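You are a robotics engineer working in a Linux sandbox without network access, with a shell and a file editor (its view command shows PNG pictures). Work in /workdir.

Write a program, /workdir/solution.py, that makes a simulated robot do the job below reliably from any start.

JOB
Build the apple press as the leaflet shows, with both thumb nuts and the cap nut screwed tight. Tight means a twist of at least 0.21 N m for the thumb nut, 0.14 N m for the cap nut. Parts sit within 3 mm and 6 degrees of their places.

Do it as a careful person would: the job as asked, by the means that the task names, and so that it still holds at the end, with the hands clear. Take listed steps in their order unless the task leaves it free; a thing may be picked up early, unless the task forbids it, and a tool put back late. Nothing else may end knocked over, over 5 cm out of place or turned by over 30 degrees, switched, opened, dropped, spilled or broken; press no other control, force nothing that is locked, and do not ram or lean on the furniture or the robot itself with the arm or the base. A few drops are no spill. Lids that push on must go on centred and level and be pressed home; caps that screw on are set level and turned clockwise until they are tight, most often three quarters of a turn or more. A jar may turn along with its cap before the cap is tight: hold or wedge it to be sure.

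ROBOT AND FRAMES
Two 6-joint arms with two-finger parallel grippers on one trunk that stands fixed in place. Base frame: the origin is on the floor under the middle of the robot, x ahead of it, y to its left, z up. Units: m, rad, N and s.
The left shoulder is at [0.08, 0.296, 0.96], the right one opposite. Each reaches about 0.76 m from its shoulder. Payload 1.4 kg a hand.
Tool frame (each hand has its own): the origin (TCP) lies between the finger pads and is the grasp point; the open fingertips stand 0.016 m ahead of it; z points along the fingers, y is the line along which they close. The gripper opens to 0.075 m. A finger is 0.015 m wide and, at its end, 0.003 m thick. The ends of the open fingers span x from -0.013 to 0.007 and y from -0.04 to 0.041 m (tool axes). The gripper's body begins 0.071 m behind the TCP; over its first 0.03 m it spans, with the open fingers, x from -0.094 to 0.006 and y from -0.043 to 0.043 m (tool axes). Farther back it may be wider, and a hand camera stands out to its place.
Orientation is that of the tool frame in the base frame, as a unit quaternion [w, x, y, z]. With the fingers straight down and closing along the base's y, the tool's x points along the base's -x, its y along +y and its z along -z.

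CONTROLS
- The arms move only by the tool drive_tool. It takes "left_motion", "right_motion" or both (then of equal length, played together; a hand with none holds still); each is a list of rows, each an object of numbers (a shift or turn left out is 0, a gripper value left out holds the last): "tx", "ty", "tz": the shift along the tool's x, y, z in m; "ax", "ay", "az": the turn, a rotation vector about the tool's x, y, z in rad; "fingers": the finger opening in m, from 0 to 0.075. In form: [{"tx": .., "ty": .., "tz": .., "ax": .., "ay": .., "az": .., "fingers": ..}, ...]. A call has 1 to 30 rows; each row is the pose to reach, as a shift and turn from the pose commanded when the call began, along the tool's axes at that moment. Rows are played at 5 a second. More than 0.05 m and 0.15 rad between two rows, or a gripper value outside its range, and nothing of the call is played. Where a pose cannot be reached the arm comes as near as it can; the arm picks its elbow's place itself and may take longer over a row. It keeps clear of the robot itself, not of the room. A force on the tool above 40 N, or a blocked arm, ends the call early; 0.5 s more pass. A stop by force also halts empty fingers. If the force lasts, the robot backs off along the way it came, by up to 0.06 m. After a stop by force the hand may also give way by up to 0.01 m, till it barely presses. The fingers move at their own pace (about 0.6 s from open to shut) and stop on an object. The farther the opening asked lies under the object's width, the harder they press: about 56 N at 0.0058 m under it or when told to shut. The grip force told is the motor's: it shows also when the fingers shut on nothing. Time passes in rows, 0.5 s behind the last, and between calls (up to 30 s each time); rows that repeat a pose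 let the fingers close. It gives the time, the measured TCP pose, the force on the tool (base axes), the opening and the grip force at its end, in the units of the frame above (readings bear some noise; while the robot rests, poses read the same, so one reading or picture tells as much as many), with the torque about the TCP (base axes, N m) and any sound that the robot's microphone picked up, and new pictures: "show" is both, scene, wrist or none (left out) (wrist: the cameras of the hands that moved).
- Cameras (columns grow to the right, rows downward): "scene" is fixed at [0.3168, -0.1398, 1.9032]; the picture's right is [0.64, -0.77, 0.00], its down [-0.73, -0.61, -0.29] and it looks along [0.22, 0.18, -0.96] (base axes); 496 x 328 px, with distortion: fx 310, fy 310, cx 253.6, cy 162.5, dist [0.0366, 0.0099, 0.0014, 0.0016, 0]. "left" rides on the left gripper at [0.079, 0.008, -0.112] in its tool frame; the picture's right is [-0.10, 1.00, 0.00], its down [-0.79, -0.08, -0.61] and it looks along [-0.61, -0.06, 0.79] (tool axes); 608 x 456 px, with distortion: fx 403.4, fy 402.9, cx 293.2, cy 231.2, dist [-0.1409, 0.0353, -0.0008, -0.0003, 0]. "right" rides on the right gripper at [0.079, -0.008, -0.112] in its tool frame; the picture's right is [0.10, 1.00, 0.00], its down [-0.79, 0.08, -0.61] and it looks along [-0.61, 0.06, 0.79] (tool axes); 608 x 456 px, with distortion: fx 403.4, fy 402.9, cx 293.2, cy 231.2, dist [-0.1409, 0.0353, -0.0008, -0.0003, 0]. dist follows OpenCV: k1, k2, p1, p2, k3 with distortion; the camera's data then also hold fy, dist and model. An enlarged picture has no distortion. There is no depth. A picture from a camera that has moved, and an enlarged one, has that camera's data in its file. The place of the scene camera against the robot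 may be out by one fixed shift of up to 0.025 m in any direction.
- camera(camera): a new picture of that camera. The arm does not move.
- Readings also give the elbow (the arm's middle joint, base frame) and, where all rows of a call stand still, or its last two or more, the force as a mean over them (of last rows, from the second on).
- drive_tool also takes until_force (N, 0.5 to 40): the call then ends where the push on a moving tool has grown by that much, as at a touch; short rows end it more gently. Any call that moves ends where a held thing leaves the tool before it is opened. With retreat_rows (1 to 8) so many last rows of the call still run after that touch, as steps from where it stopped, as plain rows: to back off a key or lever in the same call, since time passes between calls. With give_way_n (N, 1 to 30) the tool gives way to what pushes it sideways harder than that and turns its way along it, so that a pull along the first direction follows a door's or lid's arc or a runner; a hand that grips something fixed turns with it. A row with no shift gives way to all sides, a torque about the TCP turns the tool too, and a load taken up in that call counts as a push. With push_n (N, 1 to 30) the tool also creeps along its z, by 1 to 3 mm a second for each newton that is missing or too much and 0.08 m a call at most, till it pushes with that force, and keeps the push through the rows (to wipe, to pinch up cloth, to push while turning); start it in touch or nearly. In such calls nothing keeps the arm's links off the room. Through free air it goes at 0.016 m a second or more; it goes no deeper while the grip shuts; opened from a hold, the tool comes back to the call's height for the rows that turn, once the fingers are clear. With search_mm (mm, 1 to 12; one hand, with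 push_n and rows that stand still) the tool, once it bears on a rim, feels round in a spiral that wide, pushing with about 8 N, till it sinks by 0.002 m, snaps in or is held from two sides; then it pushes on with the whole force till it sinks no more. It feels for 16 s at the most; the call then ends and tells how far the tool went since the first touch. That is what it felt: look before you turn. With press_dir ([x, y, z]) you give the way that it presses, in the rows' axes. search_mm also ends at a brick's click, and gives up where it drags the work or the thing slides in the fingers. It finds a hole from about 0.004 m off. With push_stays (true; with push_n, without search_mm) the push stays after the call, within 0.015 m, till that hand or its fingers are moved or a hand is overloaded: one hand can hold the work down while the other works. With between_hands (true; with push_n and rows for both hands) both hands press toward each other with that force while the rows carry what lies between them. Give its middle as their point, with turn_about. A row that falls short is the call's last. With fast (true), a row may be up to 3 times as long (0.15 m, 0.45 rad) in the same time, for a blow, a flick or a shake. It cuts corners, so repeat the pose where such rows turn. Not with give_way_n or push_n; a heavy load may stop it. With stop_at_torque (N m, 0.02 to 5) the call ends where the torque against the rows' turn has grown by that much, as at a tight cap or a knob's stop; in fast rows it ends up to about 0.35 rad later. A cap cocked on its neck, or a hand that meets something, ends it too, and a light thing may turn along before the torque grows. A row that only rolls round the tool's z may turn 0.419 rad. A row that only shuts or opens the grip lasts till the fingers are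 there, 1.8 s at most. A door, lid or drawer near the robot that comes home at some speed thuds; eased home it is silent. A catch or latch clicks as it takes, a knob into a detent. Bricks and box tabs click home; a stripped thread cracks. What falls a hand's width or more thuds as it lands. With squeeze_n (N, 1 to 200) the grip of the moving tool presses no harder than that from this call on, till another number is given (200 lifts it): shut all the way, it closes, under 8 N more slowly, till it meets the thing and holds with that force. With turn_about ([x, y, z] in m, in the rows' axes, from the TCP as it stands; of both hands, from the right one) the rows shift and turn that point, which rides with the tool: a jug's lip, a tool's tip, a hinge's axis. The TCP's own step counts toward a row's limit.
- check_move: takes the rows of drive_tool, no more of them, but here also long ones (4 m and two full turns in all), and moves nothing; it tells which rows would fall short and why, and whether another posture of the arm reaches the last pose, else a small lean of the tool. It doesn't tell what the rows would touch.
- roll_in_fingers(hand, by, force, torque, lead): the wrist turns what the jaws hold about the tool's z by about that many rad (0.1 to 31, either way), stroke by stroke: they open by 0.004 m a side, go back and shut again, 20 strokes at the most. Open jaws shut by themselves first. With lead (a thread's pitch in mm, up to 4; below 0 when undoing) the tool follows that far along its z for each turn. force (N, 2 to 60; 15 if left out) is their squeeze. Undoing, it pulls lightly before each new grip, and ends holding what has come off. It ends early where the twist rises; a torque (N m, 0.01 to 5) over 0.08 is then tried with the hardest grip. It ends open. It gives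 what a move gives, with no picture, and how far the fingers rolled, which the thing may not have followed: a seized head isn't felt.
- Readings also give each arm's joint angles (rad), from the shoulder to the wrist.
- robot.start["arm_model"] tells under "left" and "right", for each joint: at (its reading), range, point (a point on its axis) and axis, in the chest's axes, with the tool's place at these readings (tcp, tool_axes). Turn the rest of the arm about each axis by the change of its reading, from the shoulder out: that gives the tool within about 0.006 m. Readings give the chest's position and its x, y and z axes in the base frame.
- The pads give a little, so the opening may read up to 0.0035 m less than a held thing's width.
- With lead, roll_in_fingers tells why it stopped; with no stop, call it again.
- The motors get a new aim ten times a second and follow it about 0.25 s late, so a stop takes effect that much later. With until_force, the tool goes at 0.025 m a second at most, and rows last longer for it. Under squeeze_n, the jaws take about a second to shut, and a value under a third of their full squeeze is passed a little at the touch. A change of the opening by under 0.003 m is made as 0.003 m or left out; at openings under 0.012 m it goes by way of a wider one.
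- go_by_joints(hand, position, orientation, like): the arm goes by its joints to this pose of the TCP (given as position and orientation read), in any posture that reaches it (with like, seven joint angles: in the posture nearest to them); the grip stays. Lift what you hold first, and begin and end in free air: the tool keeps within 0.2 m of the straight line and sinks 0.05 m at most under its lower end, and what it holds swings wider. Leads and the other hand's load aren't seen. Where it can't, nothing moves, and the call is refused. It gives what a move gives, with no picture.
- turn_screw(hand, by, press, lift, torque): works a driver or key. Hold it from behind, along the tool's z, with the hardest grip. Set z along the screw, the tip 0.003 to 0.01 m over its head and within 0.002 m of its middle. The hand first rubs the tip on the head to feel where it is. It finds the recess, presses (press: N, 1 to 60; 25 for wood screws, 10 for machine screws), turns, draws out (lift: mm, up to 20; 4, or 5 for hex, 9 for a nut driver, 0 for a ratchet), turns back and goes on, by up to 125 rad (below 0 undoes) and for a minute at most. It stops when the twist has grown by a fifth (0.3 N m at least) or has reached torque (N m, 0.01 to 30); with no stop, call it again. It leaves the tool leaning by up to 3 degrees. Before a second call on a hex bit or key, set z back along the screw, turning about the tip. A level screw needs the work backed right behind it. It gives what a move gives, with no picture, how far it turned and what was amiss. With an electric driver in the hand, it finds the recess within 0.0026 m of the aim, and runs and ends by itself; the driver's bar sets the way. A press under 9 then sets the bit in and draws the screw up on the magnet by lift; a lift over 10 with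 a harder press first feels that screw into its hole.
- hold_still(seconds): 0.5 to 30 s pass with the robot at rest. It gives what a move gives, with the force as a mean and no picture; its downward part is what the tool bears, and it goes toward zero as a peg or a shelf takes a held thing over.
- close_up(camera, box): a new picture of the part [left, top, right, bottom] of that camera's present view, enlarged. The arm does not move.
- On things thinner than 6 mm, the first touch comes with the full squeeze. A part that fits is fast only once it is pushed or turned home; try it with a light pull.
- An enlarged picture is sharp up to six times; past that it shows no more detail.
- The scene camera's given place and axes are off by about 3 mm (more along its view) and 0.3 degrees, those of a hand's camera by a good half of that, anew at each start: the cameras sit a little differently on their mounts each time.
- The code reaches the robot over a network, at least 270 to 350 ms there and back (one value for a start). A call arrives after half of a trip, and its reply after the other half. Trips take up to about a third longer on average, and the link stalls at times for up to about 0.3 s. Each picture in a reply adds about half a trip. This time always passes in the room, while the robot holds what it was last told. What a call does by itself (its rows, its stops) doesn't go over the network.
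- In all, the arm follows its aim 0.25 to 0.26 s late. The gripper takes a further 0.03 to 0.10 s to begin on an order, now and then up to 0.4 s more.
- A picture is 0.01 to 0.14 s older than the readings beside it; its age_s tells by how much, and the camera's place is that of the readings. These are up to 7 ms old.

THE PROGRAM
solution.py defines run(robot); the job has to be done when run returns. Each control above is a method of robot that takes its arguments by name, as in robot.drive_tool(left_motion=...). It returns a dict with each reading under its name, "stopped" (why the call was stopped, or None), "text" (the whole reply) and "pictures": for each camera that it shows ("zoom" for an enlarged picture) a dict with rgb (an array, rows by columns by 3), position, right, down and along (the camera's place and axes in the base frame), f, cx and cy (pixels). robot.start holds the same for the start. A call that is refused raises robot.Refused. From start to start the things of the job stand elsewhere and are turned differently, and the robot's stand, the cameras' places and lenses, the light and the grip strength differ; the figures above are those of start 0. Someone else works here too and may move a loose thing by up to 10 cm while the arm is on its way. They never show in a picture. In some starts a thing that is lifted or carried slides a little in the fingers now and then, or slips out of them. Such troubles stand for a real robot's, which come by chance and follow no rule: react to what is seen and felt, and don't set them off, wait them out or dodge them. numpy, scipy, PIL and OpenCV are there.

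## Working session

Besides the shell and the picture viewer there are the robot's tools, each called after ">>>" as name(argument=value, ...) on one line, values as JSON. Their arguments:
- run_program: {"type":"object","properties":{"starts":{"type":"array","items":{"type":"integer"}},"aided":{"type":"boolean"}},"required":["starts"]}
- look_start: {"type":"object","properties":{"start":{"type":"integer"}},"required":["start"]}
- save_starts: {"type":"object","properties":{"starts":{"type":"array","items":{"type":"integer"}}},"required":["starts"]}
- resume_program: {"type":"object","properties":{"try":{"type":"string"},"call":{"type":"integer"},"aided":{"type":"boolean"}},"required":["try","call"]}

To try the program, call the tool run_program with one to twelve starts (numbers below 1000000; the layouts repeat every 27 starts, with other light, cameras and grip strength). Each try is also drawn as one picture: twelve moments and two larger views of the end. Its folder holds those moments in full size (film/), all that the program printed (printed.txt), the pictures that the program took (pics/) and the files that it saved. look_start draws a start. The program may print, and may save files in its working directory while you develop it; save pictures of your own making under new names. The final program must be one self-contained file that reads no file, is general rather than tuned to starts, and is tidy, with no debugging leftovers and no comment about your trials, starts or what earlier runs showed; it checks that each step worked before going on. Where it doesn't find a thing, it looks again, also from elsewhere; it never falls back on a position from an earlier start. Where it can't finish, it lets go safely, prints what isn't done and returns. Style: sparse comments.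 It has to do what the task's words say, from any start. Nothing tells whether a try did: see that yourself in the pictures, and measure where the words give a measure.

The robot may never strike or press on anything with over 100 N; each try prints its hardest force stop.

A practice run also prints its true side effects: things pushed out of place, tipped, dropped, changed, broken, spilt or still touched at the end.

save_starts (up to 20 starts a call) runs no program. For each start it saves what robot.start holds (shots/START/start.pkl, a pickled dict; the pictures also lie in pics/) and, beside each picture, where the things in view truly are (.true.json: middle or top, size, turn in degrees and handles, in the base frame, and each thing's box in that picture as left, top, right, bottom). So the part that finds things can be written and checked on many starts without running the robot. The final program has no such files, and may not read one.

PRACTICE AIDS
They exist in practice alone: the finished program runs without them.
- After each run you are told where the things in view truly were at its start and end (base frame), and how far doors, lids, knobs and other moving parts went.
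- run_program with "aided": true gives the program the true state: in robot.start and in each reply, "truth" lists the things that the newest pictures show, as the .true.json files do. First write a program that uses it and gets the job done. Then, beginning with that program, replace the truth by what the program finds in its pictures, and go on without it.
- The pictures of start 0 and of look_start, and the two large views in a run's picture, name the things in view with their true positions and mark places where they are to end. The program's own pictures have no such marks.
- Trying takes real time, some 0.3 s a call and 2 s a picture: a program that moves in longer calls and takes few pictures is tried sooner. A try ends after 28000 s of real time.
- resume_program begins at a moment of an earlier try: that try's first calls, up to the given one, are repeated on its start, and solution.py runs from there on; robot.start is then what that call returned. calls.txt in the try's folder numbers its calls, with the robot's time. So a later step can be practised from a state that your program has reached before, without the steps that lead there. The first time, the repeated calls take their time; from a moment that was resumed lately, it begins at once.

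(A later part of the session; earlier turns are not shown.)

```bash
cd /workdir; cat src/k_job.py src/l_run.py
```

```text
# ---------------------------------------------------------------- the job

WALLS = {RING: (57.15, 19, 20.8), HOOP: (62.75, 25.2, 2.8)}


class Job:
    def __init__(self, robot):
        self.robot, self.world = robot, World()
        self.world.floor = TABLE + 0.14
        self.left, self.right = (Arm(self.world, robot, side) for side in ('left', 'right'))
        self.eyes = Eyes(self.world, robot)
        self.finder, self.handler = Finder(self.world, self.eyes), Handler(self.world, self.eyes)
        self.stand, self.missing = None, []
        self.progress = 0  # dev

    def every(self, kind):
        return [body for body in self.world.bodies if body.kind is kind]

    def one(self, kind):
        return self.every(kind)[0]

    def find_stand(self):
        scene = self.eyes.scene
        for _ in range(3):
            self.stand = self.finder.discover(self.eyes.shoot(scene), STAND)
            if self.stand:
                return
        raise Setback('the stand is not in sight')

    def calibrate(self, arm):
        target = self.stand.T[:3, 3] + 0.08 * UP
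        for distance, steep, swing, roll in ((0.4, 45, 0, 0), (0.33, 55, 25, -25), (0.33, 35, -20, 30)):
            go_and_see(arm, target, distance, steep, arm.sign * swing, arm.sign * roll)
            self.eyes.look(arm.camera, [self.stand, arm.hand])

    def survey(self, arm, wanted, spots):
        for swing, (x, y) in product((0, 25, -25), spots):
            missing = [kind for kind in dict.fromkeys(wanted) if len(self.every(kind)) < wanted.count(kind)]
            if not missing:
                return
            try:
                go_and_see(arm, np.array([x, y, TABLE]), 0.42, 20 + 70 * (x - 0.42), swing)
            except Setback:
                continue
            view = self.eyes.shoot(arm.camera)
            for body in [self.stand] + self.every(RING):
                self.world.observe(view, body)
            for kind in missing:
                while len(self.every(kind)) < wanted.count(kind) and self.finder.discover(view, kind):
                    pass
        if any(len(self.every(kind)) < wanted.count(kind) for kind in wanted):
            raise Setback('a part is not in sight')

    def look_around(self):
        if not self.stand:
            self.find_stand()
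        if self.right.T[1, 3] > -0.2:
            self.right.park()
        self.calibrate(self.left)
        self.survey(self.left, [FULL_RACK, BEAM], [(0.45, 0.26), (0.68, 0.26), (0.56, 0.36), (0.38, 0.2), (0.74, 0.12)])
        self.left.park()
        self.calibrate(self.right)
        self.survey(self.right, [RING, WHEEL, HOOP, PLATE, NUT, NUT, CAP],
                    [(0.66, -0.32), (0.53, -0.27), (0.41, -0.25), (0.68, -0.46), (0.45, -0.42), (0.45, -0.08),
                     (0.66, -0.18), (0.58, -0.42), (0.35, -0.3)])
        rack, beam = self.one(FULL_RACK), self.one(BEAM)
        rack.kind, rack.shape = RACK, RACK.shape
        for x, y in SLOTS:
            self.finder.add(STAVE, rack, flat(x, y, STAVE.foot), spread(0.9, 0.2, 0.4, 1))
        self.finder.add(REST, None, grounded(beam.T, TABLE), spread(2, 0.3, 0.05, 1))
        self.world.floor = TABLE
        self.edge = min(corners(body)[:, 0].min() for body in self.world.bodies if body is not beam)

    def draw_stand_near(self):
        for _ in range(2):
            plan = plan_haul(self.world, self.stand)
            if plan:
                self.handler.haul(self.stand, 23, *plan)
                self.eyes.look(plan[0].camera, [self.stand])
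                note('stand at', mmdeg(self.stand.T), 'wanted', mmdeg(plan[2][-1]))  # dev

    def relocate(self, body):
        """Seeks a part where it was, where it has been or was going, and on the table round about."""
        for swing, (parent, T) in product((0, 25, -25), [(body.parent, body.rel)] + body.haunts):
            x, y, z = apply(parent.T @ T, body.shape.centre) if parent else (*T[:2, 3], TABLE + 0.02)
            arm = self.left if y > 0.1 else self.right
            try:
                arm.other.park()
                go_and_see(arm, np.array([x, y, z]), 0.4, 40 if parent or swing else 20 + 70 * (x - 0.42), swing)
            except Setback:
                continue
            view = self.eyes.shoot(arm.camera)
            self.world.observe(view, self.stand)
            if (self.finder.recognise(arm.camera, body, parent, T)
                    or self.finder.rediscover(view, body, (x - 0.14, x + 0.14, y - 0.14, y + 0.14))):
                return
        raise Setback(f'the {body.name} is lost')

    def recover(self):
        for arm in self.world.arms:
            self.handler.empty(arm)
        for arm in self.world.arms:
            arm.park()
        while self.missing:
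            self.relocate(self.missing[-1])
            self.missing[-1].tried.clear()
            self.world.bodies.append(self.missing.pop())

    def abandon(self):
        """Gets the hands empty and clear after the job has failed."""
        for arm in self.world.arms:
            for spot in [None] + (self.free_spots(arm.held, [arm]) if arm.held else []):
                try:
                    self.handler.lay_down(arm, spot) if spot else self.handler.empty(arm)
                    arm.park()
                    break
                except (Setback, self.robot.Refused):
                    if not arm.held:
                        break

    def attempt(self, step):
        """Does a step, clearing up after each setback; gives the last one if it cannot be done."""
        trouble = None
        for _ in range(6):
            try:
                if trouble:
                    self.recover()
                return step()
            except (Setback, self.robot.Refused, np.linalg.LinAlgError,
                    Exception,  # dev
                    ) as setback:
                if not isinstance(setback, Setback): traceback.print_exc(file=sys.stdout)  # dev
                trouble = setback
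                tell('SETBACK', trouble, traceback.extract_tb(trouble.__traceback__)[-2].name)  # dev
                if isinstance(trouble, Lost) and trouble.body not in self.missing:
                    self.world.bodies.remove(trouble.body)
                    self.missing.append(trouble.body)
        return trouble

    def staffed(self, task):
        """Gives the task to the other arm if that does it better, and hands the part over if neither can."""
        arm = task.arm
        if not task.feasible(8):
            cost, task.arm = task.cost, arm.other
            if not task.feasible(min(cost - 1, 10)):
                task.arm = arm
                if cost > 12 and len(task.bodies) == 1 and not task.bodies[0].parent:
                    self.hand_over(task, task.bodies[0])
        return task

    def fit(self, task):
        self.handler.fit(self.staffed(task))

    def screw(self, task):
        if not task.bodies[0].parent:
            _, grip, seat = self.staffed(task).plan()
            Screwing(self.handler, task, grip).catch(seat)
        grip = task.turning_grip()
        Screwing(self.handler, task, grip).drive()

    def fit_ring(self):
        self.fit(Task(self.right, self.every(RING), wall_grips(*WALLS[RING]), self.stand, eight(39.8), [21.4], 13,
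                      marks=[self.stand], leeway=(1.8, 2, 3)))

    def fit_stave(self):
        ring, staves = self.one(RING), self.every(STAVE)
        pockets = [P @ flat(57.15 * MM) for P in eight(0)]
        pockets = [P for P in pockets if all(stave.seat is None or norm((P - stave.seat)[:2, 3]) > 0.02 for stave in staves)]
        P = max(pockets, key=lambda P: norm(((ring.T @ P)[:3, 3] - self.left.linkage.foot)[:2]))
        staves = [stave for stave in staves if stave.seat is None]
        strays = [stave for stave in staves if stave.parent is not self.one(RACK)]
        self.fit(StaveTask(self.left, strays[:1] or staves, stave_grips(), ring, [P, P @ flat(yaw=np.pi)], [19.8], force=6,
                           marks=[self.stand, ring]))

    def fit_hoop(self):
        ring = self.one(RING)
        self.fit(Task(self.right, self.every(HOOP), wall_grips(*WALLS[HOOP]), ring, eight(94.5), [15.5], 1, force=1.5,
                      marks=[self.stand, ring] + self.every(STAVE), leeway=(1, 1.5, 2), centred=True,
                      play=spread(1.3, 0.5, 0.4, 1)))

    def fit_plate(self):
        seats = [flat(z=61.2 * MM, yaw=k * np.pi / 12) for k in range(24)]
        self.fit(Task(self.right, self.every(PLATE), round_grips(63.5, 27, 9), self.stand, seats, [102], 1, force=1,
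                      marks=[self.stand, self.one(HOOP)], leeway=(0.95, 2, 8), centred=True,
                      play=spread(1.3, 0.4, 0.2, 1)))

    def fit_beam(self):
        self.fit(Task(self.left, self.every(BEAM), round_grips(34, 15.8, 9), self.stand, eight(185)[::4], [27], force=8,
                      marks=[self.stand, self.one(HOOP)], leeway=(1, 1.5, 0.5), hover=19))

    def fit_nut(self, arm):
        stud = max((flat(x, 0, 203 * MM) for x in (-98.5 * MM, 98.5 * MM)), key=lambda T: arm.sign * (self.stand.T @ T)[1, 3])
        nuts = [nut for nut in self.every(NUT) if nut.seat is None]
        nut = max(nuts, key=lambda nut: bool(nut.parent) + norm(nut.T[:3, 3] - arm.other.linkage.foot))
        self.screw(ScrewTask(arm, [nut], round_grips(14.5, 29.5, 9), self.stand, [stud], [9], thread=1.5, torque=0.21,
                             marks=[self.stand, self.one(BEAM)]))

    def wheel_task(self, seats):
        beam = self.one(BEAM)
        return Task(self.right, self.every(WHEEL), round_grips(12.5, 32, 5, 4, np.pi / 4), beam, seats, [21.2, 11],
                    force=4, marks=[self.stand, beam], leeway=(0.7, 2, 2.5), play=spread(0.5, 0.7, 0.7, 4))

    def fit_wheel(self):
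        self.fit(self.wheel_task(eight(50)[::2]))

    def fit_cap(self):
        """The wheel has play on its square, and is set straight again if the work on the cap has turned it."""
        beam, wheel = self.one(BEAM), self.one(WHEEL)
        for _ in range(3):
            self.screw(ScrewTask(self.right, self.every(CAP), round_grips(15, 26.5, 9), beam, [flat(z=64 * MM)], [7.2],
                                 thread=1.25, torque=0.14, marks=[self.stand, beam, wheel]))
            task = self.wheel_task([wheel.seat])
            misfit = self.handler.misfit(task, wheel, wheel.seat)
            (tell if misfit > 0.7 else note)('  wheel', mmdeg(inv(wheel.seat) @ wheel.rel))  # dev
            if misfit < 1:
                return
            self.handler.straighten(self.staffed(task))

    def hand_over(self, task, body):
        """Sets a part down where the task's arm can take it, or drags it nearer if it cannot be lifted."""
        home = body.rel
        for arm, limit in product((task.arm.other, task.arm), (9, 14)):
            carry = Task(arm, [body], task.grips, None, [home], [16], force=1, play=spread(2.5, 0.3, 0.05, 0.01))
            for x, y in self.free_spots(body, [arm, task.arm]) if carry.feasible() else ():
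                body.rel = moved(home, [x, y, 0] - home[:3, 3] * [1, 1, 0])
                carry.seats, fine = [body.rel @ flat(yaw=k * np.pi / 12) for k in range(24)], task.feasible(9)
                body.rel = home
                if fine and carry.feasible(limit):
                    return self.handler.carry(carry)
        if task.feasible():
            return None
        arm = min(self.world.arms, key=lambda arm: norm(home[:3, 3] - arm.linkage.foot))
        plan = plan_drag(arm, body, far_grips(*WALLS[body.kind]) if body.kind in WALLS else task.grips)
        if not plan:
            raise Setback(f'the {body.name} is out of reach')
        self.handler.haul(body, 1.5, *plan)
        raise Lost(body)

    def free_spots(self, body, arms):
        """Clear places on the table, the handiest for these arms first."""
        radius = norm((corners(body) - apply(body.T, body.shape.centre))[:, :2]).max()

        def room(spot):
            P = np.array([[*spot, TABLE + z] for z in (0.01, 0.04, 0.08)])
            return min(other.shape.distance(apply(inv(other.T), P), np.zeros(3), 0.2) for other in self.world.bodies
                       if other is not body) - radius

        spots = product(np.arange(self.edge + radius, 0.6, 0.02), np.arange(-0.4, 0.31, 0.02))
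        spots = [(max(norm(spot - arm.linkage.foot[:2]) for arm in arms) - 4 * min(room(spot), 0.04), spot)
                 for spot in spots if room(spot) > 0.012]
        return [spot for _, spot in sorted(spots)[:12]]

    def steps(self):
        return ([('look', self.look_around), ('stand', self.draw_stand_near), ('ring', self.fit_ring)]
                + [(f'stave{k + 1}', self.fit_stave) for k in range(8)]
                + [('hoop', self.fit_hoop), ('plate', self.fit_plate), ('beam', self.fit_beam),
                   ('nut1', lambda: self.fit_nut(self.right)), ('nut2', lambda: self.fit_nut(self.left)),
                   ('wheel', self.fit_wheel), ('cap', self.fit_cap), ('clear', self.recover)])


def eight(z):
    return [flat(z=z * MM, yaw=k * np.pi / 4) for k in range(8)]


def run(robot):
    job = Job(robot)
    steps = job.steps()
    for k, (name, step) in enumerate(steps):
        trouble = job.attempt(step)
        if trouble:
            job.abandon()
            print(f'Stopped because {trouble}. Not done:', ', '.join(name for name, _ in steps[k:]))
            return
    print('The apple press is built.')
```

```bash
cd /workdir; cat src/i_plan.py src/c_parts.py
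```

```text
# ---------------------------------------------------------------- choosing grips

PAD = np.array([-1, 0, 7]) * MM
PITCHES = np.arange(10, 72, 7.5) * DEG
STANDOFF = 0.035


class Grip:
    """A way to hold a part: the pads' middle in its frame (mm), the hand's lean and the width."""

    def __init__(self, point, heading, pitch, width, spare, cost=0.0, round=False, slack=4):
        self.point, self.heading, self.pitch, self.round = np.array(point) * MM, heading, pitch, round
        self.T = leaning(self.point, heading, pitch) @ pose(p=-PAD)
        self.width, self.opening, self.loose = width * MM, (width + 2 * spare) * MM, max(width + 2 * slack, 12.5) * MM
        self.cost = cost + ((pitch - 20 * DEG) / (35 * DEG)) ** 2


def wall_grips(radius, z, width):
    return [Grip((*ngon(radius, 8)[k], z), k * np.pi / 4 + side * np.pi / 2, pitch, width, 9)
            for k in range(8) for side in (-1, 1) for pitch in PITCHES]


def far_grips(radius, z, width):
    """Shallow holds on the ends of a wall, also askew to it, that serve only to drag a part."""
    return [Grip((*turned(np.array([radius, -side * 0.25 * radius]), k * np.pi / 4), z + 2),
                 k * np.pi / 4 + side * (90 + skew) * DEG, pitch, width, 10 + abs(skew) / 3, (skew / 25) ** 2)
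            for k, side, skew, pitch in product(range(8), (-1, 1), (0, 22, -22, 45, -45), PITCHES[5:8])]


def round_grips(z, width, spare, count=24, phase=0.0):
    return [Grip((0, 0, z), phase + k * 2 * np.pi / count, pitch, width, spare, round=True)
            for k in range(count) for pitch in PITCHES]


def stave_grips():
    grips = []
    for k, pitch in product(range(4), PITCHES):
        ahead = np.array([np.cos(k * np.pi / 2), np.sin(k * np.pi / 2)])
        ways = ((0, 87, 14, 0), (5, 87, 14, 0.2), (0, 104, 7, 0.8)) if k % 2 else ((0, 93, 34.8, 0), (0, 101, 34.8, 0.5))
        grips += [Grip((*(shift * ahead), z), k * np.pi / 2, pitch, width, 6, cost, slack=2.5)
                  for shift, z, width, cost in ways]
    return grips


def lift(body):
    return body.mouths[0] + 0.014


def strain(arm, T, rise):
    """How awkward a pose and the one above it are for the arm; infinite if out of reach."""
    q, room = arm.solve(T)
    if room > 0.08:
        room = min(room, arm.solve(moved(T, rise * UP))[1] + 0.04)
    if room < 0.08:
        return np.inf
    return 3 * max(1 - room / 0.5, 0) ** 2 + ((q[4] - np.pi / 2) / 1.1) ** 2 + (q[5] / 2.2) ** 2


def crowding(arm, T, rise, opening, body):
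    """How near the open hand comes to other things at a pose and above it."""
    gap = 1.0
    for height in (0, rise / 3, rise):
        gap = min(gap, arm.clearance(arm.solve(moved(T, height * UP))[0], opening, [body], 6 * MM, held=()))
        if gap < 0.8 * MM:
            return np.inf
    return 4 * (1 - gap / (6 * MM)) ** 2


class Task:
    """Where a part goes, in its parent's frame, and how: heights over the seat are in mm."""

    def __init__(self, arm, bodies, grips, parent, seats, mouths, release=0.0, force=0.0, marks=(),
                 leeway=(0.9, 2, 2.5), centred=False, play=spread(0.6, 1, 1, 1), hover=12):
        self.arm, self.bodies, self.grips, self.parent, self.seats = arm, bodies, grips, parent, seats
        self.mouths, self.release, self.force = np.array(mouths) * MM, release * MM, force
        self.entry, self.hover = self.mouths[0], hover * MM
        self.marks, self.play, self.centred = list(marks), play, centred
        self.leeway = np.sqrt(np.diag(spread(leeway[0], 1, *leeway[1:])))

    def frame(self):
        return self.parent.T if self.parent else pose()

    def over(self, height):
        """Where the part waits above a height, without leaving a mouth that it has passed."""
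        return min([height + self.hover] + [mouth - 0.005 for mouth in self.mouths if mouth > height])

    def choices(self, grip):
        return [(0.0, seat) for seat in self.seats]

    def dislike(self, body, grip):
        """Grips like those that have failed on this part are put last."""
        return sum(1.0 * (grip.pitch == old.pitch) + 1.0 * (grip.heading == old.heading) for old in body.tried)

    def placings(self, grip, G):
        for cost, seat in self.choices(grip):
            T = self.frame() @ flat(z=self.release) @ seat @ G
            cost += strain(self.arm, T, self.entry - self.release + 0.02)
            if cost < np.inf:
                yield cost, seat, T

    def feasible(self, limit=np.inf):
        self.cost, self.choice = self.search()
        return self.cost < limit

    def plan(self):
        if not self.feasible():
            raise Setback(f'no grip for the {self.bodies[0].name}')
        return self.choice

    def search(self):
        """The best part, grip and seat, by the ease of both picking and placing."""
        arm, options, picks, places = self.arm, [], {}, {}
        for grip in self.grips:
            costs = [(strain(arm, body.T @ grip.T, max(lift(body), STANDOFF)) + self.dislike(body, grip), body)
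                     for body in self.bodies]
            costs = [c for c in costs if c[0] < np.inf]
            for i, (cost, seat, T) in enumerate(self.placings(grip, grip.T) if costs else ()):
                options += [(grip.cost + cost + pick, body, grip, seat, i, T) for pick, body in costs]
        best = np.inf, None
        for cost, body, grip, seat, i, T in sorted(options, key=lambda option: option[0]):
            if cost >= best[0]:
                break
            if (body, grip) not in picks:
                P = apply(grip.T, hand(grip.loose).skin(4 * MM))
                fits = body.shape.distance(P, np.zeros(len(P)), 2 * MM) > 0.8 * MM
                picks[body, grip] = crowding(arm, body.T @ grip.T, STANDOFF, grip.opening, body) if fits else np.inf
            cost += picks[body, grip]
            if cost < best[0]:
                if (grip, i) not in places:
                    places[grip, i] = crowding(arm, T, self.entry - self.release + 0.015, grip.loose, body)
                if cost + places[grip, i] < best[0]:
                    best = cost + places[grip, i], (body, grip, seat)
        return best


class StaveTask(Task):
    def dislike(self, body, grip):
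        """The far ones go first, since only the near ones can be had from the side."""
        return super().dislike(body, grip) + 25 * (0.55 - norm((body.T[:3, 3] - self.arm.linkage.foot)[:2]))


class ScrewTask(Task):
    """The hand is set down at the start of the longest stroke that it can make round the stud."""

    def __init__(self, *args, thread, torque, **options):
        super().__init__(*args, leeway=(0.8, 2, 12), **options)
        self.thread, self.torque, self.strokes = thread * MM, torque, {}

    @property
    def stud(self):
        return (self.frame() @ self.seats[0])[:3, 3]

    def tool(self, grip, heading, height=0.0):
        return leaning(self.stud + (grip.point[2] + height) * UP, heading, grip.pitch) @ pose(p=-PAD)

    def stroke(self, grip):
        """The headings between which the hand is free to turn."""
        arm = self.arm
        if (arm, grip.pitch) not in self.strokes:
            ahead = np.arctan2(*(self.stud - arm.linkage.foot)[1::-1])

            def free(heading):
                T = self.tool(grip, heading)
                return (strain(arm, T, self.entry + STANDOFF) < 3.5
                        and arm.clearance(arm.solve(T)[0], grip.loose, self.bodies, 0.011, held=()) > 1.5 * MM
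                        and arm.clearance(arm.solve(moved(T, 0.012 * UP))[0], grip.loose, self.bodies, 0.011, held=()) > 0.009)
            headings = ahead + np.arange(-65, 66, 10) * DEG
            good = np.flatnonzero([free(heading) for heading in headings])
            run = max(np.split(good, np.flatnonzero(np.diff(good) > 1) + 1), key=len)
            self.strokes[arm, grip.pitch] = headings[run[[-1, 0]]] if len(run) > 4 else None
        return self.strokes[arm, grip.pitch]

    def turning_grip(self):
        """Settles on the arm and the lean that make the longest strokes."""
        options, present = [], self.arm
        for self.arm, grip in product(present.world.arms, self.grips[:len(PITCHES) - 1]):
            if self.stroke(grip) is not None:
                first, last = self.stroke(grip)
                effort = sum(strain(self.arm, self.tool(grip, heading), STANDOFF) for heading in (first, last))
                cost = 0.5 * grip.cost + 0.15 * effort + 8 / (first - last) + 0.3 * (self.arm is not present)
                options.append((cost, self.arm, grip))
        if not options:
            raise Setback(f'no room to turn the {self.bodies[0].name}')
        _, self.arm, grip = min(options, key=lambda option: option[0])
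        return grip

    def choices(self, grip):
        if self.stroke(grip) is None:
            return []
        first, last = self.stroke(grip)
        seat = self.frame() @ self.seats[0]
        return [(2.5 / (first - last), self.seats[0] @ flat(yaw=first - grip.heading - yaw_of(seat)))]


SPOUT = np.array([0, -103, 44])


def trail(start, goal):
    """The stand's poses while its spout is drawn straight to the goal; it follows like a trailer."""
    spout, tail = apply(start, SPOUT * MM)[:2], apply(start, np.array([0, 0.13, 0]))[:2]
    length, poses = norm(spout - tail), []
    for point in np.linspace(spout, goal, int(norm(goal - spout) / 0.012) + 2):
        back = (tail - point) / norm(tail - point)
        tail = point + length * back
        poses.append(flat(*(point - SPOUT[1] * MM * back), TABLE, np.arctan2(-back[0], back[1])))
    return poses


def remoteness(T):
    """How badly a place suits the work on the stand."""
    return (max(T[0, 3] - 0.495, 0) / 0.03) ** 2 + (T[1, 3] / 0.035) ** 2 + (wrap(yaw_of(T) + 86 * DEG) / (18 * DEG)) ** 2


def gaps_along(body, poses):
    """How near a part comes to the other things at each of these poses."""
    skin, others = body.shape.skin(9 * MM), [other for other in body.world.bodies if other is not body]
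    return [min(other.shape.distance(apply(inv(other.T) @ T, skin), np.zeros(len(skin)), 0.025) for other in others)
            for T in poses]


def plan_haul(world, stand):
    """The arm, grip and path that bring the stand nearest to where both arms work well."""
    best = remoteness(stand.T) - 1.0, None
    paths = [trail(stand.T, np.array(goal)) for goal in product(np.arange(0.39, 0.52, 0.01), np.arange(-0.06, 0.065, 0.015))]
    for poses in sorted(paths, key=lambda poses: remoteness(poses[-1])):
        cost = remoteness(poses[-1])
        if cost >= best[0]:
            break
        gaps = gaps_along(stand, poses[::-2] + poses[:1])
        if min(gaps) < min(0.012, gaps[-1] - MM):
            continue
        cost += 1.5 * (1 - gaps[0] / 0.025) ** 2
        for arm, pitch in product(world.arms, PITCHES[2:5]):
            grip = Grip(SPOUT, np.pi / 2, pitch, 27, 7)
            total = cost + 0.1 * grip.cost + 0.3 * max(strain(arm, T @ grip.T, STANDOFF) for T in (poses[0], poses[-1]))
            if total < best[0] and all(arm.clearance(arm.solve(T @ grip.T)[0], grip.opening, [stand], 0.012) > 0.01
                                       for T in poses[::-2]):
                best = total, (arm, grip, poses)
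    return best[1]


def plan_drag(arm, body, grips):
    """The grip and the free path by which an arm draws a part toward itself."""
    ahead, best = np.arctan2(*(body.T[:3, 3] - arm.linkage.foot)[1::-1]), (np.inf, None)
    for grip in grips:
        cost = grip.cost + strain(arm, body.T @ grip.T, STANDOFF)
        if cost < best[0]:
            cost += crowding(arm, body.T @ grip.T, STANDOFF, grip.opening, body)
            best = (cost, grip) if cost < best[0] else best
    grip, best = best[1], (0.0, None)
    for aside, length in product(np.arange(-60, 61, 15) * DEG, (0.03, 0.05, 0.07)) if grip else ():
        poses = [moved(body.T, -step * flat(yaw=ahead + aside)[:3, 0]) for step in np.linspace(0, length, 6)]
        gaps = gaps_along(body, poses)
        worth = length * np.cos(aside) + gaps[-1]
        if worth > best[0] and min(gaps) > min(0.008, gaps[0] - MM) and all(
                arm.clearance(arm.solve(T @ grip.T)[0], grip.opening, [body], 0.01) > 0.003 for T in poses[1:]):
            best = worth, (arm, grip, poses)
    return best[1]
def stand_shape(floor=39.8, rim=53.5, under=33.1, R=83.7, boss=45.4, boss_z=57.3, top=42.9, top_z=61.2, post=98.5,
                post_r=7.95, shoulder=185, stud=4.8, tip=212, spout=111.5, ear_x=113.2, ear_z=47.6):
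    s = Shape()
    s.cylinder(R, under, rim, solid=False)
    s.solid(level(ngon(R, 16), under), level(ngon(R, 16), floor))
    s.tube(ngon(R, 24), ngon(R - 2.7, 24), floor, rim, skip=(18, 19))
    s.prism(octagon(boss), floor, boss_z)
    s.prism(octagon(boss), boss_z, top_z, octagon(top), ends=(1,), ribs=False)
    for r, n in ((0, 1), (10.5, 6), (21, 12), (31.5, 18)):
        for x, y in ngon(r, n):
            s.circle(1.85, top_z, x, y)
    for side in (-1, 1):
        s.cylinder(post_r, ear_z, shoulder, side * post, ends=(1,))
        s.cylinder(stud, shoulder, tip - 1.5, side * post, ends=())
        s.circle(stud - 1.2, tip, side * post)
        s.prism(rect((ear_x - R) / 2, 15.5, side * (ear_x + R) / 2), 33.6, ear_z)
    s.prism(rect(13, (spout - R) / 2, 0, -(spout + R) / 2), under, 47, ends=(0,))
    for k in range(4):
        leg = np.array([[80, -8.4, 31], [116, -8.4, 4], [116, 8.4, 4], [80, 8.4, 31]])
        leg = apply(flat(yaw=(k + 0.5) * np.pi / 2), leg)
        for i in range(3):
            s.edge(leg[i], leg[i + 1])
        s.solid(leg, leg - [0, 0, 4])
    return s.done()


def ring_shape(out=67.55, inn=46.75, h=19.8, wall=2.7, pw=18.2):
    s = Shape()
    s.tube(octagon(out), octagon(inn), 0, h)
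    for half in (out, inn):
        s.loop(octagon(half), 0)
        s.loop(octagon(half), h)
    for k in range(8):
        s.loop(turned(rect((out - inn) / 2 - wall, pw, (out + inn) / 2), k * np.pi / 4), h)
    return s.done()


def stave_shape(t=6.9, w=17.45, sh=94.5, tt=3.5, ch=106.3, ct=1.3, cw=15.3, h=110, z0=0.0, c=1.0):
    s = Shape()
    s.prism(rect(t, w), z0 + c, sh, ends=(1,))
    s.loop(rect(t - c, w - c), z0)
    s.prism(rect(tt, w), sh, ch, ends=(1,))
    s.prism(rect(tt, w), ch, h, rect(ct, cw), ends=(1,), ribs=False)
    return s.done()


def hoop_shape(out=64.15, inn=61.35, h=25.7):
    s = Shape()
    s.tube(octagon(out), octagon(inn), 0, h)
    for half in (out, inn):
        s.loop(octagon(half), 0)
        s.loop(octagon(half), h)
    return s.done()


def plate_shape(R=47.45, z0=2, z1=14.1, stem=13, collar=13.6, z2=59.3, z3=68, face=12.6, top=68.9):
    s = Shape()
    s.cylinder(R, z0, z1)
    s.solid(level(ngon(R - z0), 0), level(ngon(R - z0), z1 + 0.9))
    s.cylinder(stem, z1 + 0.9, z2, ends=())
    s.cylinder(collar, z2, z3, ends=(0,))
    s.circle(face, top)
    return s.done()


def beam_shape(L=115.1, w=15, h=16.9, hole=98.5, hr=5.8, hub=20.1, hub0=-0.7, hub1=19.3, sr=7.9, s0=-36, s1=49.5,
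               sq=5, sq1=61, st=4, top=71.2):
    s = Shape()
    s.prism(rect(L, w), 0, h)
    for side in (-1, 1):
        s.circle(hr, h, side * hole)
    s.cylinder(hub, hub0, hub1)
    s.cylinder(sr, s0, s1, ends=())
    s.prism(rect(sq, sq), s1, sq1, ends=(1,))
    s.cylinder(st, sq1, top - 1, ends=())
    s.circle(st - 1.2, top)
    return s.done()


def wheel_shape(R=48.9, r=5.85, z=6.8, hub=16, face=14.5, h=14, sq=5.55):
    s = Shape()
    s.tori.append((R * MM, r * MM, z * MM))
    s.tube(ngon(R + 0.75 * r, 16), ngon(R - 0.65 * r, 16), z - 0.65 * r, z + 0.65 * r)
    s.cylinder(hub, 1, h - 1.4)
    s.circle(face, h)
    s.loop(rect(sq, sq), h)
    for k in range(4):
        base, top = (turned(rect((R - r - hub) / 2 - 1, w, (R - r + hub) / 2), k * np.pi / 2) for w in (3.5, 2.7))
        for spoke, height in ((base, 4.1), (top, 9.95)):
            s.edge(*level(spoke[:2], height))
            s.edge(*level(spoke[2:], height))
        s.solid(level(base, 4.1), level(base, 8.3), level(top, 9.95))
    return s.done()


def nut_shape(neck=10.8, R=14.75, z0=5.5, z1=16, top=14.1, h=17, hole=5.3):
    s = Shape()
    s.cylinder(neck, 0, z0, ends=(0,))
    s.cylinder(R, z0, z1, ends=(0,))
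    s.circle(top, h)
    s.circle(hole, h)
    return s.done()


def cap_shape(neck=10, R=13.45, z0=6.1, z1=16.2, r2=12.5, z2=17.2, r3=10, z3=20.2):
    s = Shape()
    s.cylinder(neck, 0, z0, ends=(0,))
    s.cylinder(R, z0, z1)
    s.circle(r2, z2)
    s.circle(r3, z3)
    s.solid(level(ngon(11), z1), level(ngon(r3 - 0.5), z3 - 0.3), level(ngon(4), 22.5))
    return s.done()


def rack_shape(L=99.5, w=63, h=10, ox=13.3, oy=23.6, ix=8.8, iy=19.3, top=26.3):
    s = Shape()
    s.prism(rect(L, w), 0, h)
    for x, y in SLOTS / MM:
        s.prism(rect(ox, oy, x, y), h, top, ends=(1,), ribs=False)
        s.loop(rect(ix, iy, x, y), top)
    return s.done()


def rest_shape(L=79.5, w=27, h=12, x=66.2, cx=7.8, cy=23.3, top=57.5):
    s = Shape()
    s.prism(rect(L, w), 0, h)
    for side in (-1, 1):
        s.prism(rect(cx, cy, side * x), h, top)
    return s.done()


def hand_shape(opening):
    s = Shape()
    for side in (-1, 1):
        def finger(*P):
            return (np.array(P, float) + [0, opening / 2, 0]) * [1, side, 1]
        tip, heel, tip_back = (7.4, -0.8, 11.4), (-4.4, -0.8, 11.4), (7.4, 2.1, 11.4)
        knee, root, root_back = (8.2, 6.3, -15.4), (8.6, 1.6, -48), (8.6, 19.6, -48)
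        for a, b in ((tip, root), (tip_back, knee), (knee, root_back), (heel, (-39.9, 1, -27)), (tip, heel)):
            s.edge(*finger(a, b))
        waist = (knee, (8.2, 1, -15.4), (-29, 0, -15.4), (-29, 4.3, -15.4))
        s.solid(finger(tip, heel, tip_back, (-4.4, 2.1, 11.4), (1.5, 0, 15.5), (-2, 0, 15.5), *waist))
        s.solid(finger(root, root_back, (-60, 1, -48), (-60, 19.6, -48), *waist))
        s.solid(finger(*level(rect(51.5, 10.5, -42.5, 10.5), -48), *level(rect(51.5, 13, -42.5, 13), -66)))
    s.solid(level(rect(51, 45, -43), -58), level(rect(51, 45, -43), -85))
    return s.done()


SLOTS = np.array([[x, y] for y in (-35, 35) for x in (-75, -25, 25, 75)]) * MM
```

```bash
cd /workdir; cat src/h_find.py src/e_world.py; cat dev/steps.py dev/wrap.py
```

```text
# ---------------------------------------------------------------- finding the parts

RATTLE = {'stand': (0.15, 0.02, 0.01, 0.05), 'stave': (0.2, 0.05, 0.8, 0.3), 'hoop': (1, 0.1, 0.1, 0.5),
          'wheel': (0.3, 0.1, 0.3, 4)}


class Kind:
    """A sort of part: the heights and yaws by which it is sought, where it may lie, and its tint."""

    def __init__(self, name, shape, levels=(), yaws=(0,), area=None, tint=None, mass=0.0, foot=0.0, sunk=16.3):
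        self.rattle = spread(*RATTLE.get(name, (0.3, 0.1, 0.1, 0.3)))
        self.name, self.shape, self.area, self.tint, self.mass = name, shape, area, tint, mass
        self.levels, self.yaws, self.foot = np.array(levels) * MM, np.array(yaws) * DEG, foot * MM
        self.sunk = sunk * MM


def loaded_rack():
    s = rack_shape()
    stave = stave_shape()
    s.lines, s.circles = list(s.lines), []
    for x, y in SLOTS:
        s.lines += list(stave.lines + [x, y, 10 * MM])
        s.hulls += [H + [x, y, 10 * MM] for H in stave.hulls]
    return s.done()


LEFT, RIGHT = (0.27, 0.87, 0.0, 0.52), (0.27, 0.85, -0.61, 0.08)
GREY, WARM, RED = (-0.4, 0.3), (0.1, 3), (0.4, 3)
STAND = Kind('stand', stand_shape(), (53.5, 61.2, 47.6), range(-135, -44, 6), (0.4, 0.78, -0.2, 0.2))
FULL_RACK = Kind('rack', loaded_rack(), (10, 104.5, 116.3), range(-135, -44, 3), LEFT, WARM)
BEAM = Kind('beam', beam_shape(), (0, 16.9), range(-180, 0, 3), LEFT, RED, 0.52, 51.7, 31)
RING = Kind('ring', ring_shape(), (20,), range(0, 45, 5), RIGHT, GREY, 0.18)
HOOP = Kind('hoop', hoop_shape(), (0, 25.6), range(0, 45, 5), RIGHT, GREY, 0.1)
PLATE = Kind('plate', plate_shape(), (14.1, 68.9), [0], RIGHT, WARM, 0.1)
WHEEL = Kind('wheel', wheel_shape(), (6.8, 9.95, 12.6), range(0, 90, 9), RIGHT, GREY, 0.15)
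NUT = Kind('thumb nut', nut_shape(), (17,), [0], RIGHT, WARM, 0.04)
CAP = Kind('cap nut', cap_shape(), (6.1, 16.2, 20.2), [0], RIGHT, GREY, 0.04)
STAVE = Kind('stave', stave_shape(), mass=0.04, foot=10)
RACK, REST = Kind('rack', rack_shape()), Kind('rest', rest_shape())


def proposals(view, kind, area, count, mask):
    """Likely poses on the table, found in the picture as if seen from straight above."""
    cell = (1.2 if kind.shape.radius < 0.03 else 2) * MM
    P, D, _ = kind.shape.outline(UP * 100, 2.5 * cell)
    pad = int(norm(P[:, :2]).max() / cell) + 2
    nx, ny = int((area[1] - area[0]) / cell), int((area[3] - area[2]) / cell)
    x, y = np.meshgrid(area[0] + np.arange(-pad, nx + pad) * cell, area[2] + np.arange(-pad, ny + pad) * cell)
    score, total = np.zeros((len(kind.yaws), ny, nx), np.float32), 0
    for z in kind.levels:
        C = apply(inv(view.camera.T), np.dstack([x, y, np.full_like(x, TABLE + kind.foot + z)]))
        u, v = view.pixels(C).astype(np.float32).transpose(2, 0, 1)
        maps = edge_maps(cv2.remap(view.image, u, v, cv2.INTER_LINEAR, borderMode=cv2.BORDER_REPLICATE))
        maps *= cv2.remap(mask, u, v, cv2.INTER_NEAREST)
        i = np.flatnonzero((np.abs(P[:, 2] - z) < 0.6 * MM) & (np.abs(D[:, 2]) < 0.1))
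        i = i[::len(i) // 110 + 1]
        total += len(i)
        for layer, yaw in zip(score, kind.yaws):
            cells = np.round(turned(P[i, :2], yaw) / cell).astype(int) + pad
            for (u, v), k in zip(cells, direction_bins(turned(D[i, :2], yaw + np.pi / 2))):
                layer += maps[k, v:v + ny, u:u + nx]
    best, found = score.max(0) / total, []
    while len(found) < count and best.max() > 0.07:
        v, u = np.unravel_index(best.argmax(), best.shape)
        found.append(flat(area[0] + u * cell, area[2] + v * cell, TABLE + kind.foot, kind.yaws[score[:, v, u].argmax()]))
        note('  proposal', kind.name, round(float(best.max()), 2), found[-1][:2, 3])  # dev
        cv2.circle(best, (int(u), int(v)), int(0.012 / cell), -1e3, -1)
    return found


def warmth(match):
    """How much redder than blue a matched thing is, compared with the picture as a whole."""
    view, P = match.view, match.shape.skin(4 * MM)
    P = P[::len(P) // 400 + 1]
    C = apply(match.T, P[~match.shape.hides(P, inv(match.T)[:3, 3], -0.5 * MM)])
    around = apply(match.T, level(ngon(1.3 * norm(P[:, :2]).max() + 0.008, 40), P[:, 2].min()))
    tints = []
    for points in (C, around):
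        uv = np.clip(view.pixels(points[~match.screens(points)]), 0, view.size - 1).astype(int)
        colours = np.log(view.rgb[uv[:, 1], uv[:, 0]] + 4.0)
        tints.append(np.median(colours[:, 0] - colours[:, 2]) if len(uv) else 0)
    return tints[0] - tints[1]


class Finder:
    def __init__(self, world, eyes):
        self.world, self.eyes = world, eyes
        self.probe = Body(world, 'probe', None, None, pose(), np.zeros((6, 6)))

    def add(self, kind, parent, T, S):
        body = Body(self.world, kind.name, kind.shape, parent, T, S)
        body.kind, body.mass, body.mouths = kind, kind.mass, [kind.sunk]
        self.world.bodies.append(body)
        return body

    def unexplained(self, view):
        """A mask of the pixels that show none of the things already known."""
        mask = np.ones(view.size[::-1], np.uint8)
        for body in self.world.bodies + [arm.hand for arm in self.world.arms]:
            T = inv(view.camera.T) @ body.T
            for C in [apply(T, H) for H in body.shape.hulls]:
                if C[:, 2].min() > 0.01:
                    cv2.fillConvexPoly(mask, cv2.convexHull(np.int32(view.pixels(C))), 0)
        return cv2.erode(mask, np.ones((5, 5)), borderValue=0)

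    def spot(self, view, kind, area=None):
        """Seeks a part in a view and checks it in an enlarged picture; gives its pose and covariance."""
        probe = self.probe
        probe.name, probe.shape = kind.name + '?', kind.shape
        S = spread(4, 0.3 + 20 * kind.foot, 0.05, 3 if len(kind.yaws) > 1 else 0.01)
        for T in proposals(view, kind, area or kind.area, 3, self.unexplained(view)):
            probe.put(None, T, S)
            match = self.world.match(view, probe)
            probe.put(None, grounded(view.camera.T @ match.T, T[2, 3]), S)
            if match.quality < 0.52 or match.share < 0.55 or not self.stands_free(probe):
                continue
            match = self.world.match(self.eyes.shoot(view.camera, corners(probe), 25), probe)
            note('  check', kind.name, f'q={match.quality:.2f} s={match.surprise:.1f} share={match.share:.2f}', match.count >= 12 and round(warmth(match), 2))  # dev
            if match.quality > 0.6 and match.surprise < 6 and (not kind.tint or kind.tint[0] < warmth(match) < kind.tint[1]):
                return grounded(view.camera.T @ match.T, T[2, 3]), S, match.view
        return None

    def stands_free(self, probe):
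        P = apply(probe.T, probe.shape.skin(7 * MM))
        return all(body.shape.distance(apply(inv(body.T), P), np.zeros(len(P)), 0.01) > -3 * MM
                   and norm(body.T[:3, 3] - probe.T[:3, 3]) > 0.018
                   for body in self.world.bodies if body.kind is not REST)

    def discover(self, view, kind):
        found = self.spot(view, kind)
        if found:
            body = self.add(kind, None, *found[:2])
            self.world.observe(found[2], body)
            return body
        return None

    def rediscover(self, view, body, area):
        found = len(body.kind.levels) and self.spot(view, body.kind, area)
        if found:
            body.put(None, *found[:2])
            body.mouths = [body.kind.sunk]
            self.world.observe(found[2], body)
        return bool(found)

    def recognise(self, camera, body, parent, T):
        """Whether a part lies about at a given pose."""
        probe, S = self.probe, spread(3, 2, 2, 3)
        probe.name, probe.shape = body.name + '?', body.shape
        probe.put(parent, T, S)
        view = self.eyes.shoot(camera, corners(probe), 40)
        match = self.world.match(view, probe)
        note('  recognise', body.name, f'q={match.quality:.2f} s={match.surprise:.1f} share={match.share:.2f}')  # dev
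        if match.share < 0.12 or match.quality < 0.6 + 4 / max(match.count, 1) or match.surprise > 5:
            return False
        body.put(parent, T, S)
        return self.world.observe(view, body).good


def grounded(T, z):
    return flat(T[0, 3], T[1, 3], z, yaw_of(T))
# ---------------------------------------------------------------- the estimate

class Frame:
    """A pose on its parent (or in the room) whose error is part of the filter."""

    def __init__(self, world, parent, T, S):
        self.world, self.parent, self.rel, self.nominal = world, parent, T, T
        self.states = world.add(self, S)

    @property
    def T(self):
        return self.parent.T @ self.rel if self.parent else self.rel

    def jacobian(self):
        J = np.zeros((6, len(self.world.P)))
        if self.parent:
            J = adjoint(inv(self.rel)) @ self.parent.jacobian()
        J[:, self.states] += np.eye(6)
        return J

    def correct(self, dx):
        self.rel = self.rel @ exp(dx)

    def loosen(self, S):
        self.world.P[self.states, self.states] += S

    def put(self, parent, T, S):
        """Forgets the pose and starts from a new one."""
        self.parent, self.rel, self.nominal = parent, T, T
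        self.world.P[self.states] = self.world.P[:, self.states] = 0
        self.loosen(S)

    def attach(self, parent):
        """Keeps the pose, but from now on rides on another parent."""
        rel = inv(parent.T) @ self.T if parent else self.T
        J, P = self.jacobian(), self.world.P
        if parent:
            J -= adjoint(inv(rel)) @ parent.jacobian()
        P[self.states] = J @ P
        P[:, self.states] = P @ J.T
        self.parent, self.rel = parent, rel

    def relative(self, base):
        """The pose in another frame, and its Jacobian."""
        T = inv(base.T) @ self.T
        return T, self.jacobian() - adjoint(inv(T)) @ base.jacobian()


class Body(Frame):
    def __init__(self, world, name, shape, parent, T, S):
        super().__init__(world, parent, T, S)
        self.name, self.shape = name, shape
        self.seat, self.haunts, self.tried = None, [], []


class World:
    def __init__(self):
        self.P, self.frames = np.zeros((0, 0)), []
        self.bodies, self.arms = [], []

    def add(self, frame, S):
        n = len(self.P)
        self.P = np.pad(self.P, (0, len(S)))
        self.P[n:, n:] = S
        self.frames.append(frame)
        return slice(n, len(self.P))

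    def correct(self, dx):
        for frame in self.frames:
            frame.correct(dx[frame.states])

    def take_readings(self, reply):
        for arm in self.arms:
            arm.take_readings(reply)

    def screens(self, camera, body, at=None):
        """A test for points, in the camera's frame, that something other than the body hides."""
        eye = inv(camera.T if at is None else at)
        hands = [arm.hand for arm in self.arms if at is None or arm.camera is not camera]
        solids = [(b.shape, inv(eye @ b.T)) for b in self.bodies + hands if b is not body]
        balls = [arm.balls() for arm in self.arms if arm.camera is not camera]
        centres, radii = apply(eye, np.vstack([b[0] for b in balls])), np.concatenate([b[1] for b in balls])

        def blocked(C, centres, radii):
            t = np.clip(C @ centres.T / (C * C).sum(1)[:, None], 0, 1)
            return norm(t[..., None] * C[:, None] - centres) < radii

        def test(C):
            hidden = blocked(C, centres, radii).any(1)
            for shape, T in solids:
                near = blocked(C, apply(inv(T), shape.centre)[None], shape.radius)[:, 0]
                i = np.flatnonzero(near & ~hidden)
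                if len(i):
                    hidden[i] = shape.hides(apply(T, C[i]), T[:3, 3], 0.2 * MM)
            return hidden
        return test

    def match(self, view, body):
        T, A = body.relative(view.camera)
        return Match(view, body.shape, T, A @ self.P @ A.T, self.screens(view.camera, body)).run()

    def accept(self, match, body):
        """Iterated Kalman update with the pose that the match has found."""
        camera, dx = match.view.camera, np.zeros(len(self.P))
        for _ in range(3 if norm(log(inv(match.prior) @ match.T)[3:]) > 0.5 * DEG else 1):
            T, A = body.relative(camera)
            PA = self.P @ A.T
            new = PA @ match.tug(log(inv(T) @ match.T) + A @ dx, A @ PA)
            self.correct(new - dx)
            dx = new
        self.P -= PA @ np.linalg.solve(np.eye(6) + match.information @ A @ PA, match.information) @ PA.T
        self.P = (self.P + self.P.T) / 2

    def observe(self, view, body):
        match = self.match(view, body)
        if match.good:
            if match.surprise > 4.5:
                body.loosen(spread(0.5, 0.3, 0.4, 0.5) if body.parent else spread(0.3, 0.02, 0.01, 0.1))
            self.accept(match, body)
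        return match




def run(robot):
    if 'arm_model' in robot.start and robot.start.get('time_s', 1) < 0.5:
        job = Job(robot)
    else:
        job = upgrade(pickle.load(open(RESUME, 'rb')))
        robot.n = int(RESUME.split('ck_')[1][:4])
    for name, step in job.steps()[job.progress:]:
        if name in globals().get('SKIP', ()): continue
        note('STEP', name)
        trouble = job.attempt(step)
        if trouble:
            tell('GAVE UP', name, trouble); job.abandon(); break
        job.progress += 1
        checkpoint(job, name)
        if name == UNTIL:
            break
    tell('END', name, f'real {time.time() - T0:.0f}')


def upgrade(job):
    for arm in job.world.arms:
        arm.__dict__.setdefault('extra', np.zeros((2, 6))); arm.__dict__.setdefault('shut', False)
    job.__dict__.setdefault('edge', 0.37); job.__dict__.setdefault('missing', [])
    for b in job.world.bodies:
        b.__dict__.setdefault('seat', b.rel if b.parent and b.parent.kind is not RACK else None); b.__dict__.setdefault('haunts', []); b.__dict__.setdefault('tried', []); b.__dict__.setdefault('nominal', b.rel); b.__dict__.setdefault('mouths', [b.kind.sunk])
    return job


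# ---- development only
import pickle, time, sys, types, traceback
np.set_printoptions(precision=3, suppress=True, linewidth=170)
_m = types.ModuleType('sol'); _m.__dict__.update(globals()); sys.modules['sol'] = _m
LOG = []; T0 = time.time()
class Recorder:
    def __init__(self, robot):
        self.__dict__.update(robot=robot, start=robot.start, Refused=robot.Refused, n=0, t=0, truth={})
        LOG.append(('start', {}, self.pack(robot.start), 0))
    def pack(self, r):
        return {k: (v if k != 'pictures' else {c: {a: (b if a != 'rgb' else cv2.imencode('.png', b, [16, 1])[1]) for a, b in p.items()} for c, p in v.items()}) for k, v in r.items()}
    def __getattr__(self, name):
        def call(**kw):
            t = time.time()
            try: r = getattr(self.robot, name)(**kw)
            except self.Refused as e:
                self.n += 1; LOG.append((name, kw, {'refused': str(e)}, 0)); print('REFUSED', name, e); raise
            self.n += 1; self.t = r.get('time_s', self.t)
            LOG.append((name, kw, self.pack(r), time.time() - t))
            extra = [l for l in r['text'].split('\n') if not l.startswith(('left_', 'right_', 'time_s', 'chest', 'truth', 'left joints', 'right joints', 'stops so far'))] if name not in ('camera', 'close_up') else []
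            if r.get('stopped') or extra: note(f'  {name}:', r.get('stopped'), '|'.join(extra)[:300])
            return r
        return call
    def __reduce__(self): return (_same_robot, ())
def _same_robot(): return _m.ROBOT
_m._same_robot = _same_robot; _m.Recorder = Recorder
NOTES = sys.stdout if 'Fake' in sys.modules['__main__'].__dict__ or 'glob' in sys.modules['__main__'].__dict__ else open('notes.txt', 'w')
def note(*a): print(f'[{_m.ROBOT.n}] {_m.ROBOT.t:.0f}s', *a, flush=True, file=sys.stdout if NOTES.name != 'notes.txt' else NOTES)
def tell(*a): note(*a); print(f'[{_m.ROBOT.n}] {_m.ROBOT.t:.0f}s', *a, flush=True)
def mmdeg(T): return np.round(log(T) / np.r_[[MM] * 3, [DEG] * 3], 1).tolist()
def checkpoint(obj, name):
    pickle.dump(obj, open(f'ck_{_m.ROBOT.n:04d}_{name}.pkl', 'wb'))
_NAMED = {k: v for k, v in globals().items() if isinstance(v, Kind)}
def _named(k): return _NAMED[k]
def _shape(k): return hand(k * MM) if isinstance(k, int) else _NAMED[k].shape
_m._named, _m._shape = _named, _shape
Kind.__reduce__ = lambda self: (_named, ([k for k, v in _NAMED.items() if v is self][0],))
Shape.__reduce__ = lambda self: (_shape, (([k for k, v in _NAMED.items() if v.shape is self] + [k for k, v in HANDS.items() if v is self])[0],))
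MOVES = []
_follow = Arm.follow
def follow(self, path, *a, **k):
    q0 = self.angles.copy(); r = _follow(self, path, *a, **k)
    MOVES.append(dict(n=_m.ROBOT.n, side=self.side, q0=q0, path=np.array(path), cmd=self.command.copy(), q=self.q.copy(), ang=self.angles, drive=self.drive.copy(), fr=self.friction.copy(), bias=self.bias.copy(), held=self.held and self.held.name, free=k.get('lead') is None, miss=log(inv(self.place(path[-1])) @ self.T), dp=self.T[:3, 3] - self.place(path[-1])[:3, 3]))
    return r
Arm.follow = follow
_observe = World.observe
HOOK = None; SEEN = []
def observe(self, view, body, *a, **k):
    t = time.process_time(); m = _observe(self, view, body, *a, **k)
    if m.count >= 12: note(f'  see {view.camera.name} f{view.f[0]:.0f} {body.name}: n={m.count} q={m.quality:.2f} s={m.surprise:.1f}', 'ok' if m.good else 'BAD', mmdeg(inv(m.prior) @ m.T), f'{time.process_time() - t:.2f}s')
    a = view.camera.parent
    SEEN.append(dict(n=_m.ROBOT.n, cam=view.camera.name, body=body.name, id=body.states.start, good=m.good, q=m.quality, s=m.surprise, count=m.count, T=m.T, prior=m.prior, S=m.S, info=m.information,
                     camT=view.camera.T.copy(), all=[(b.kind, b.T.copy(), b is body) for b in self.bodies], hands=[(x.hand.shape, x.T.copy()) for x in self.arms],
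                     joints=a and a.q.copy(), play=a and a.play.copy(), drive=a and a.drive.copy(), held=a and a.held and a.held.name))
    if HOOK: HOOK(self, view, body, m)
    return m
World.observe = observe
_run = run
def run(robot):
    _m.ROBOT = Recorder(robot)
    try:
        _run(_m.ROBOT)
    finally:
        if type(robot).__name__ != 'Fake': pickle.dump((LOG, MOVES), open('log.pkl', 'wb')); pickle.dump(SEEN, open('seen.pkl', 'wb'))
```

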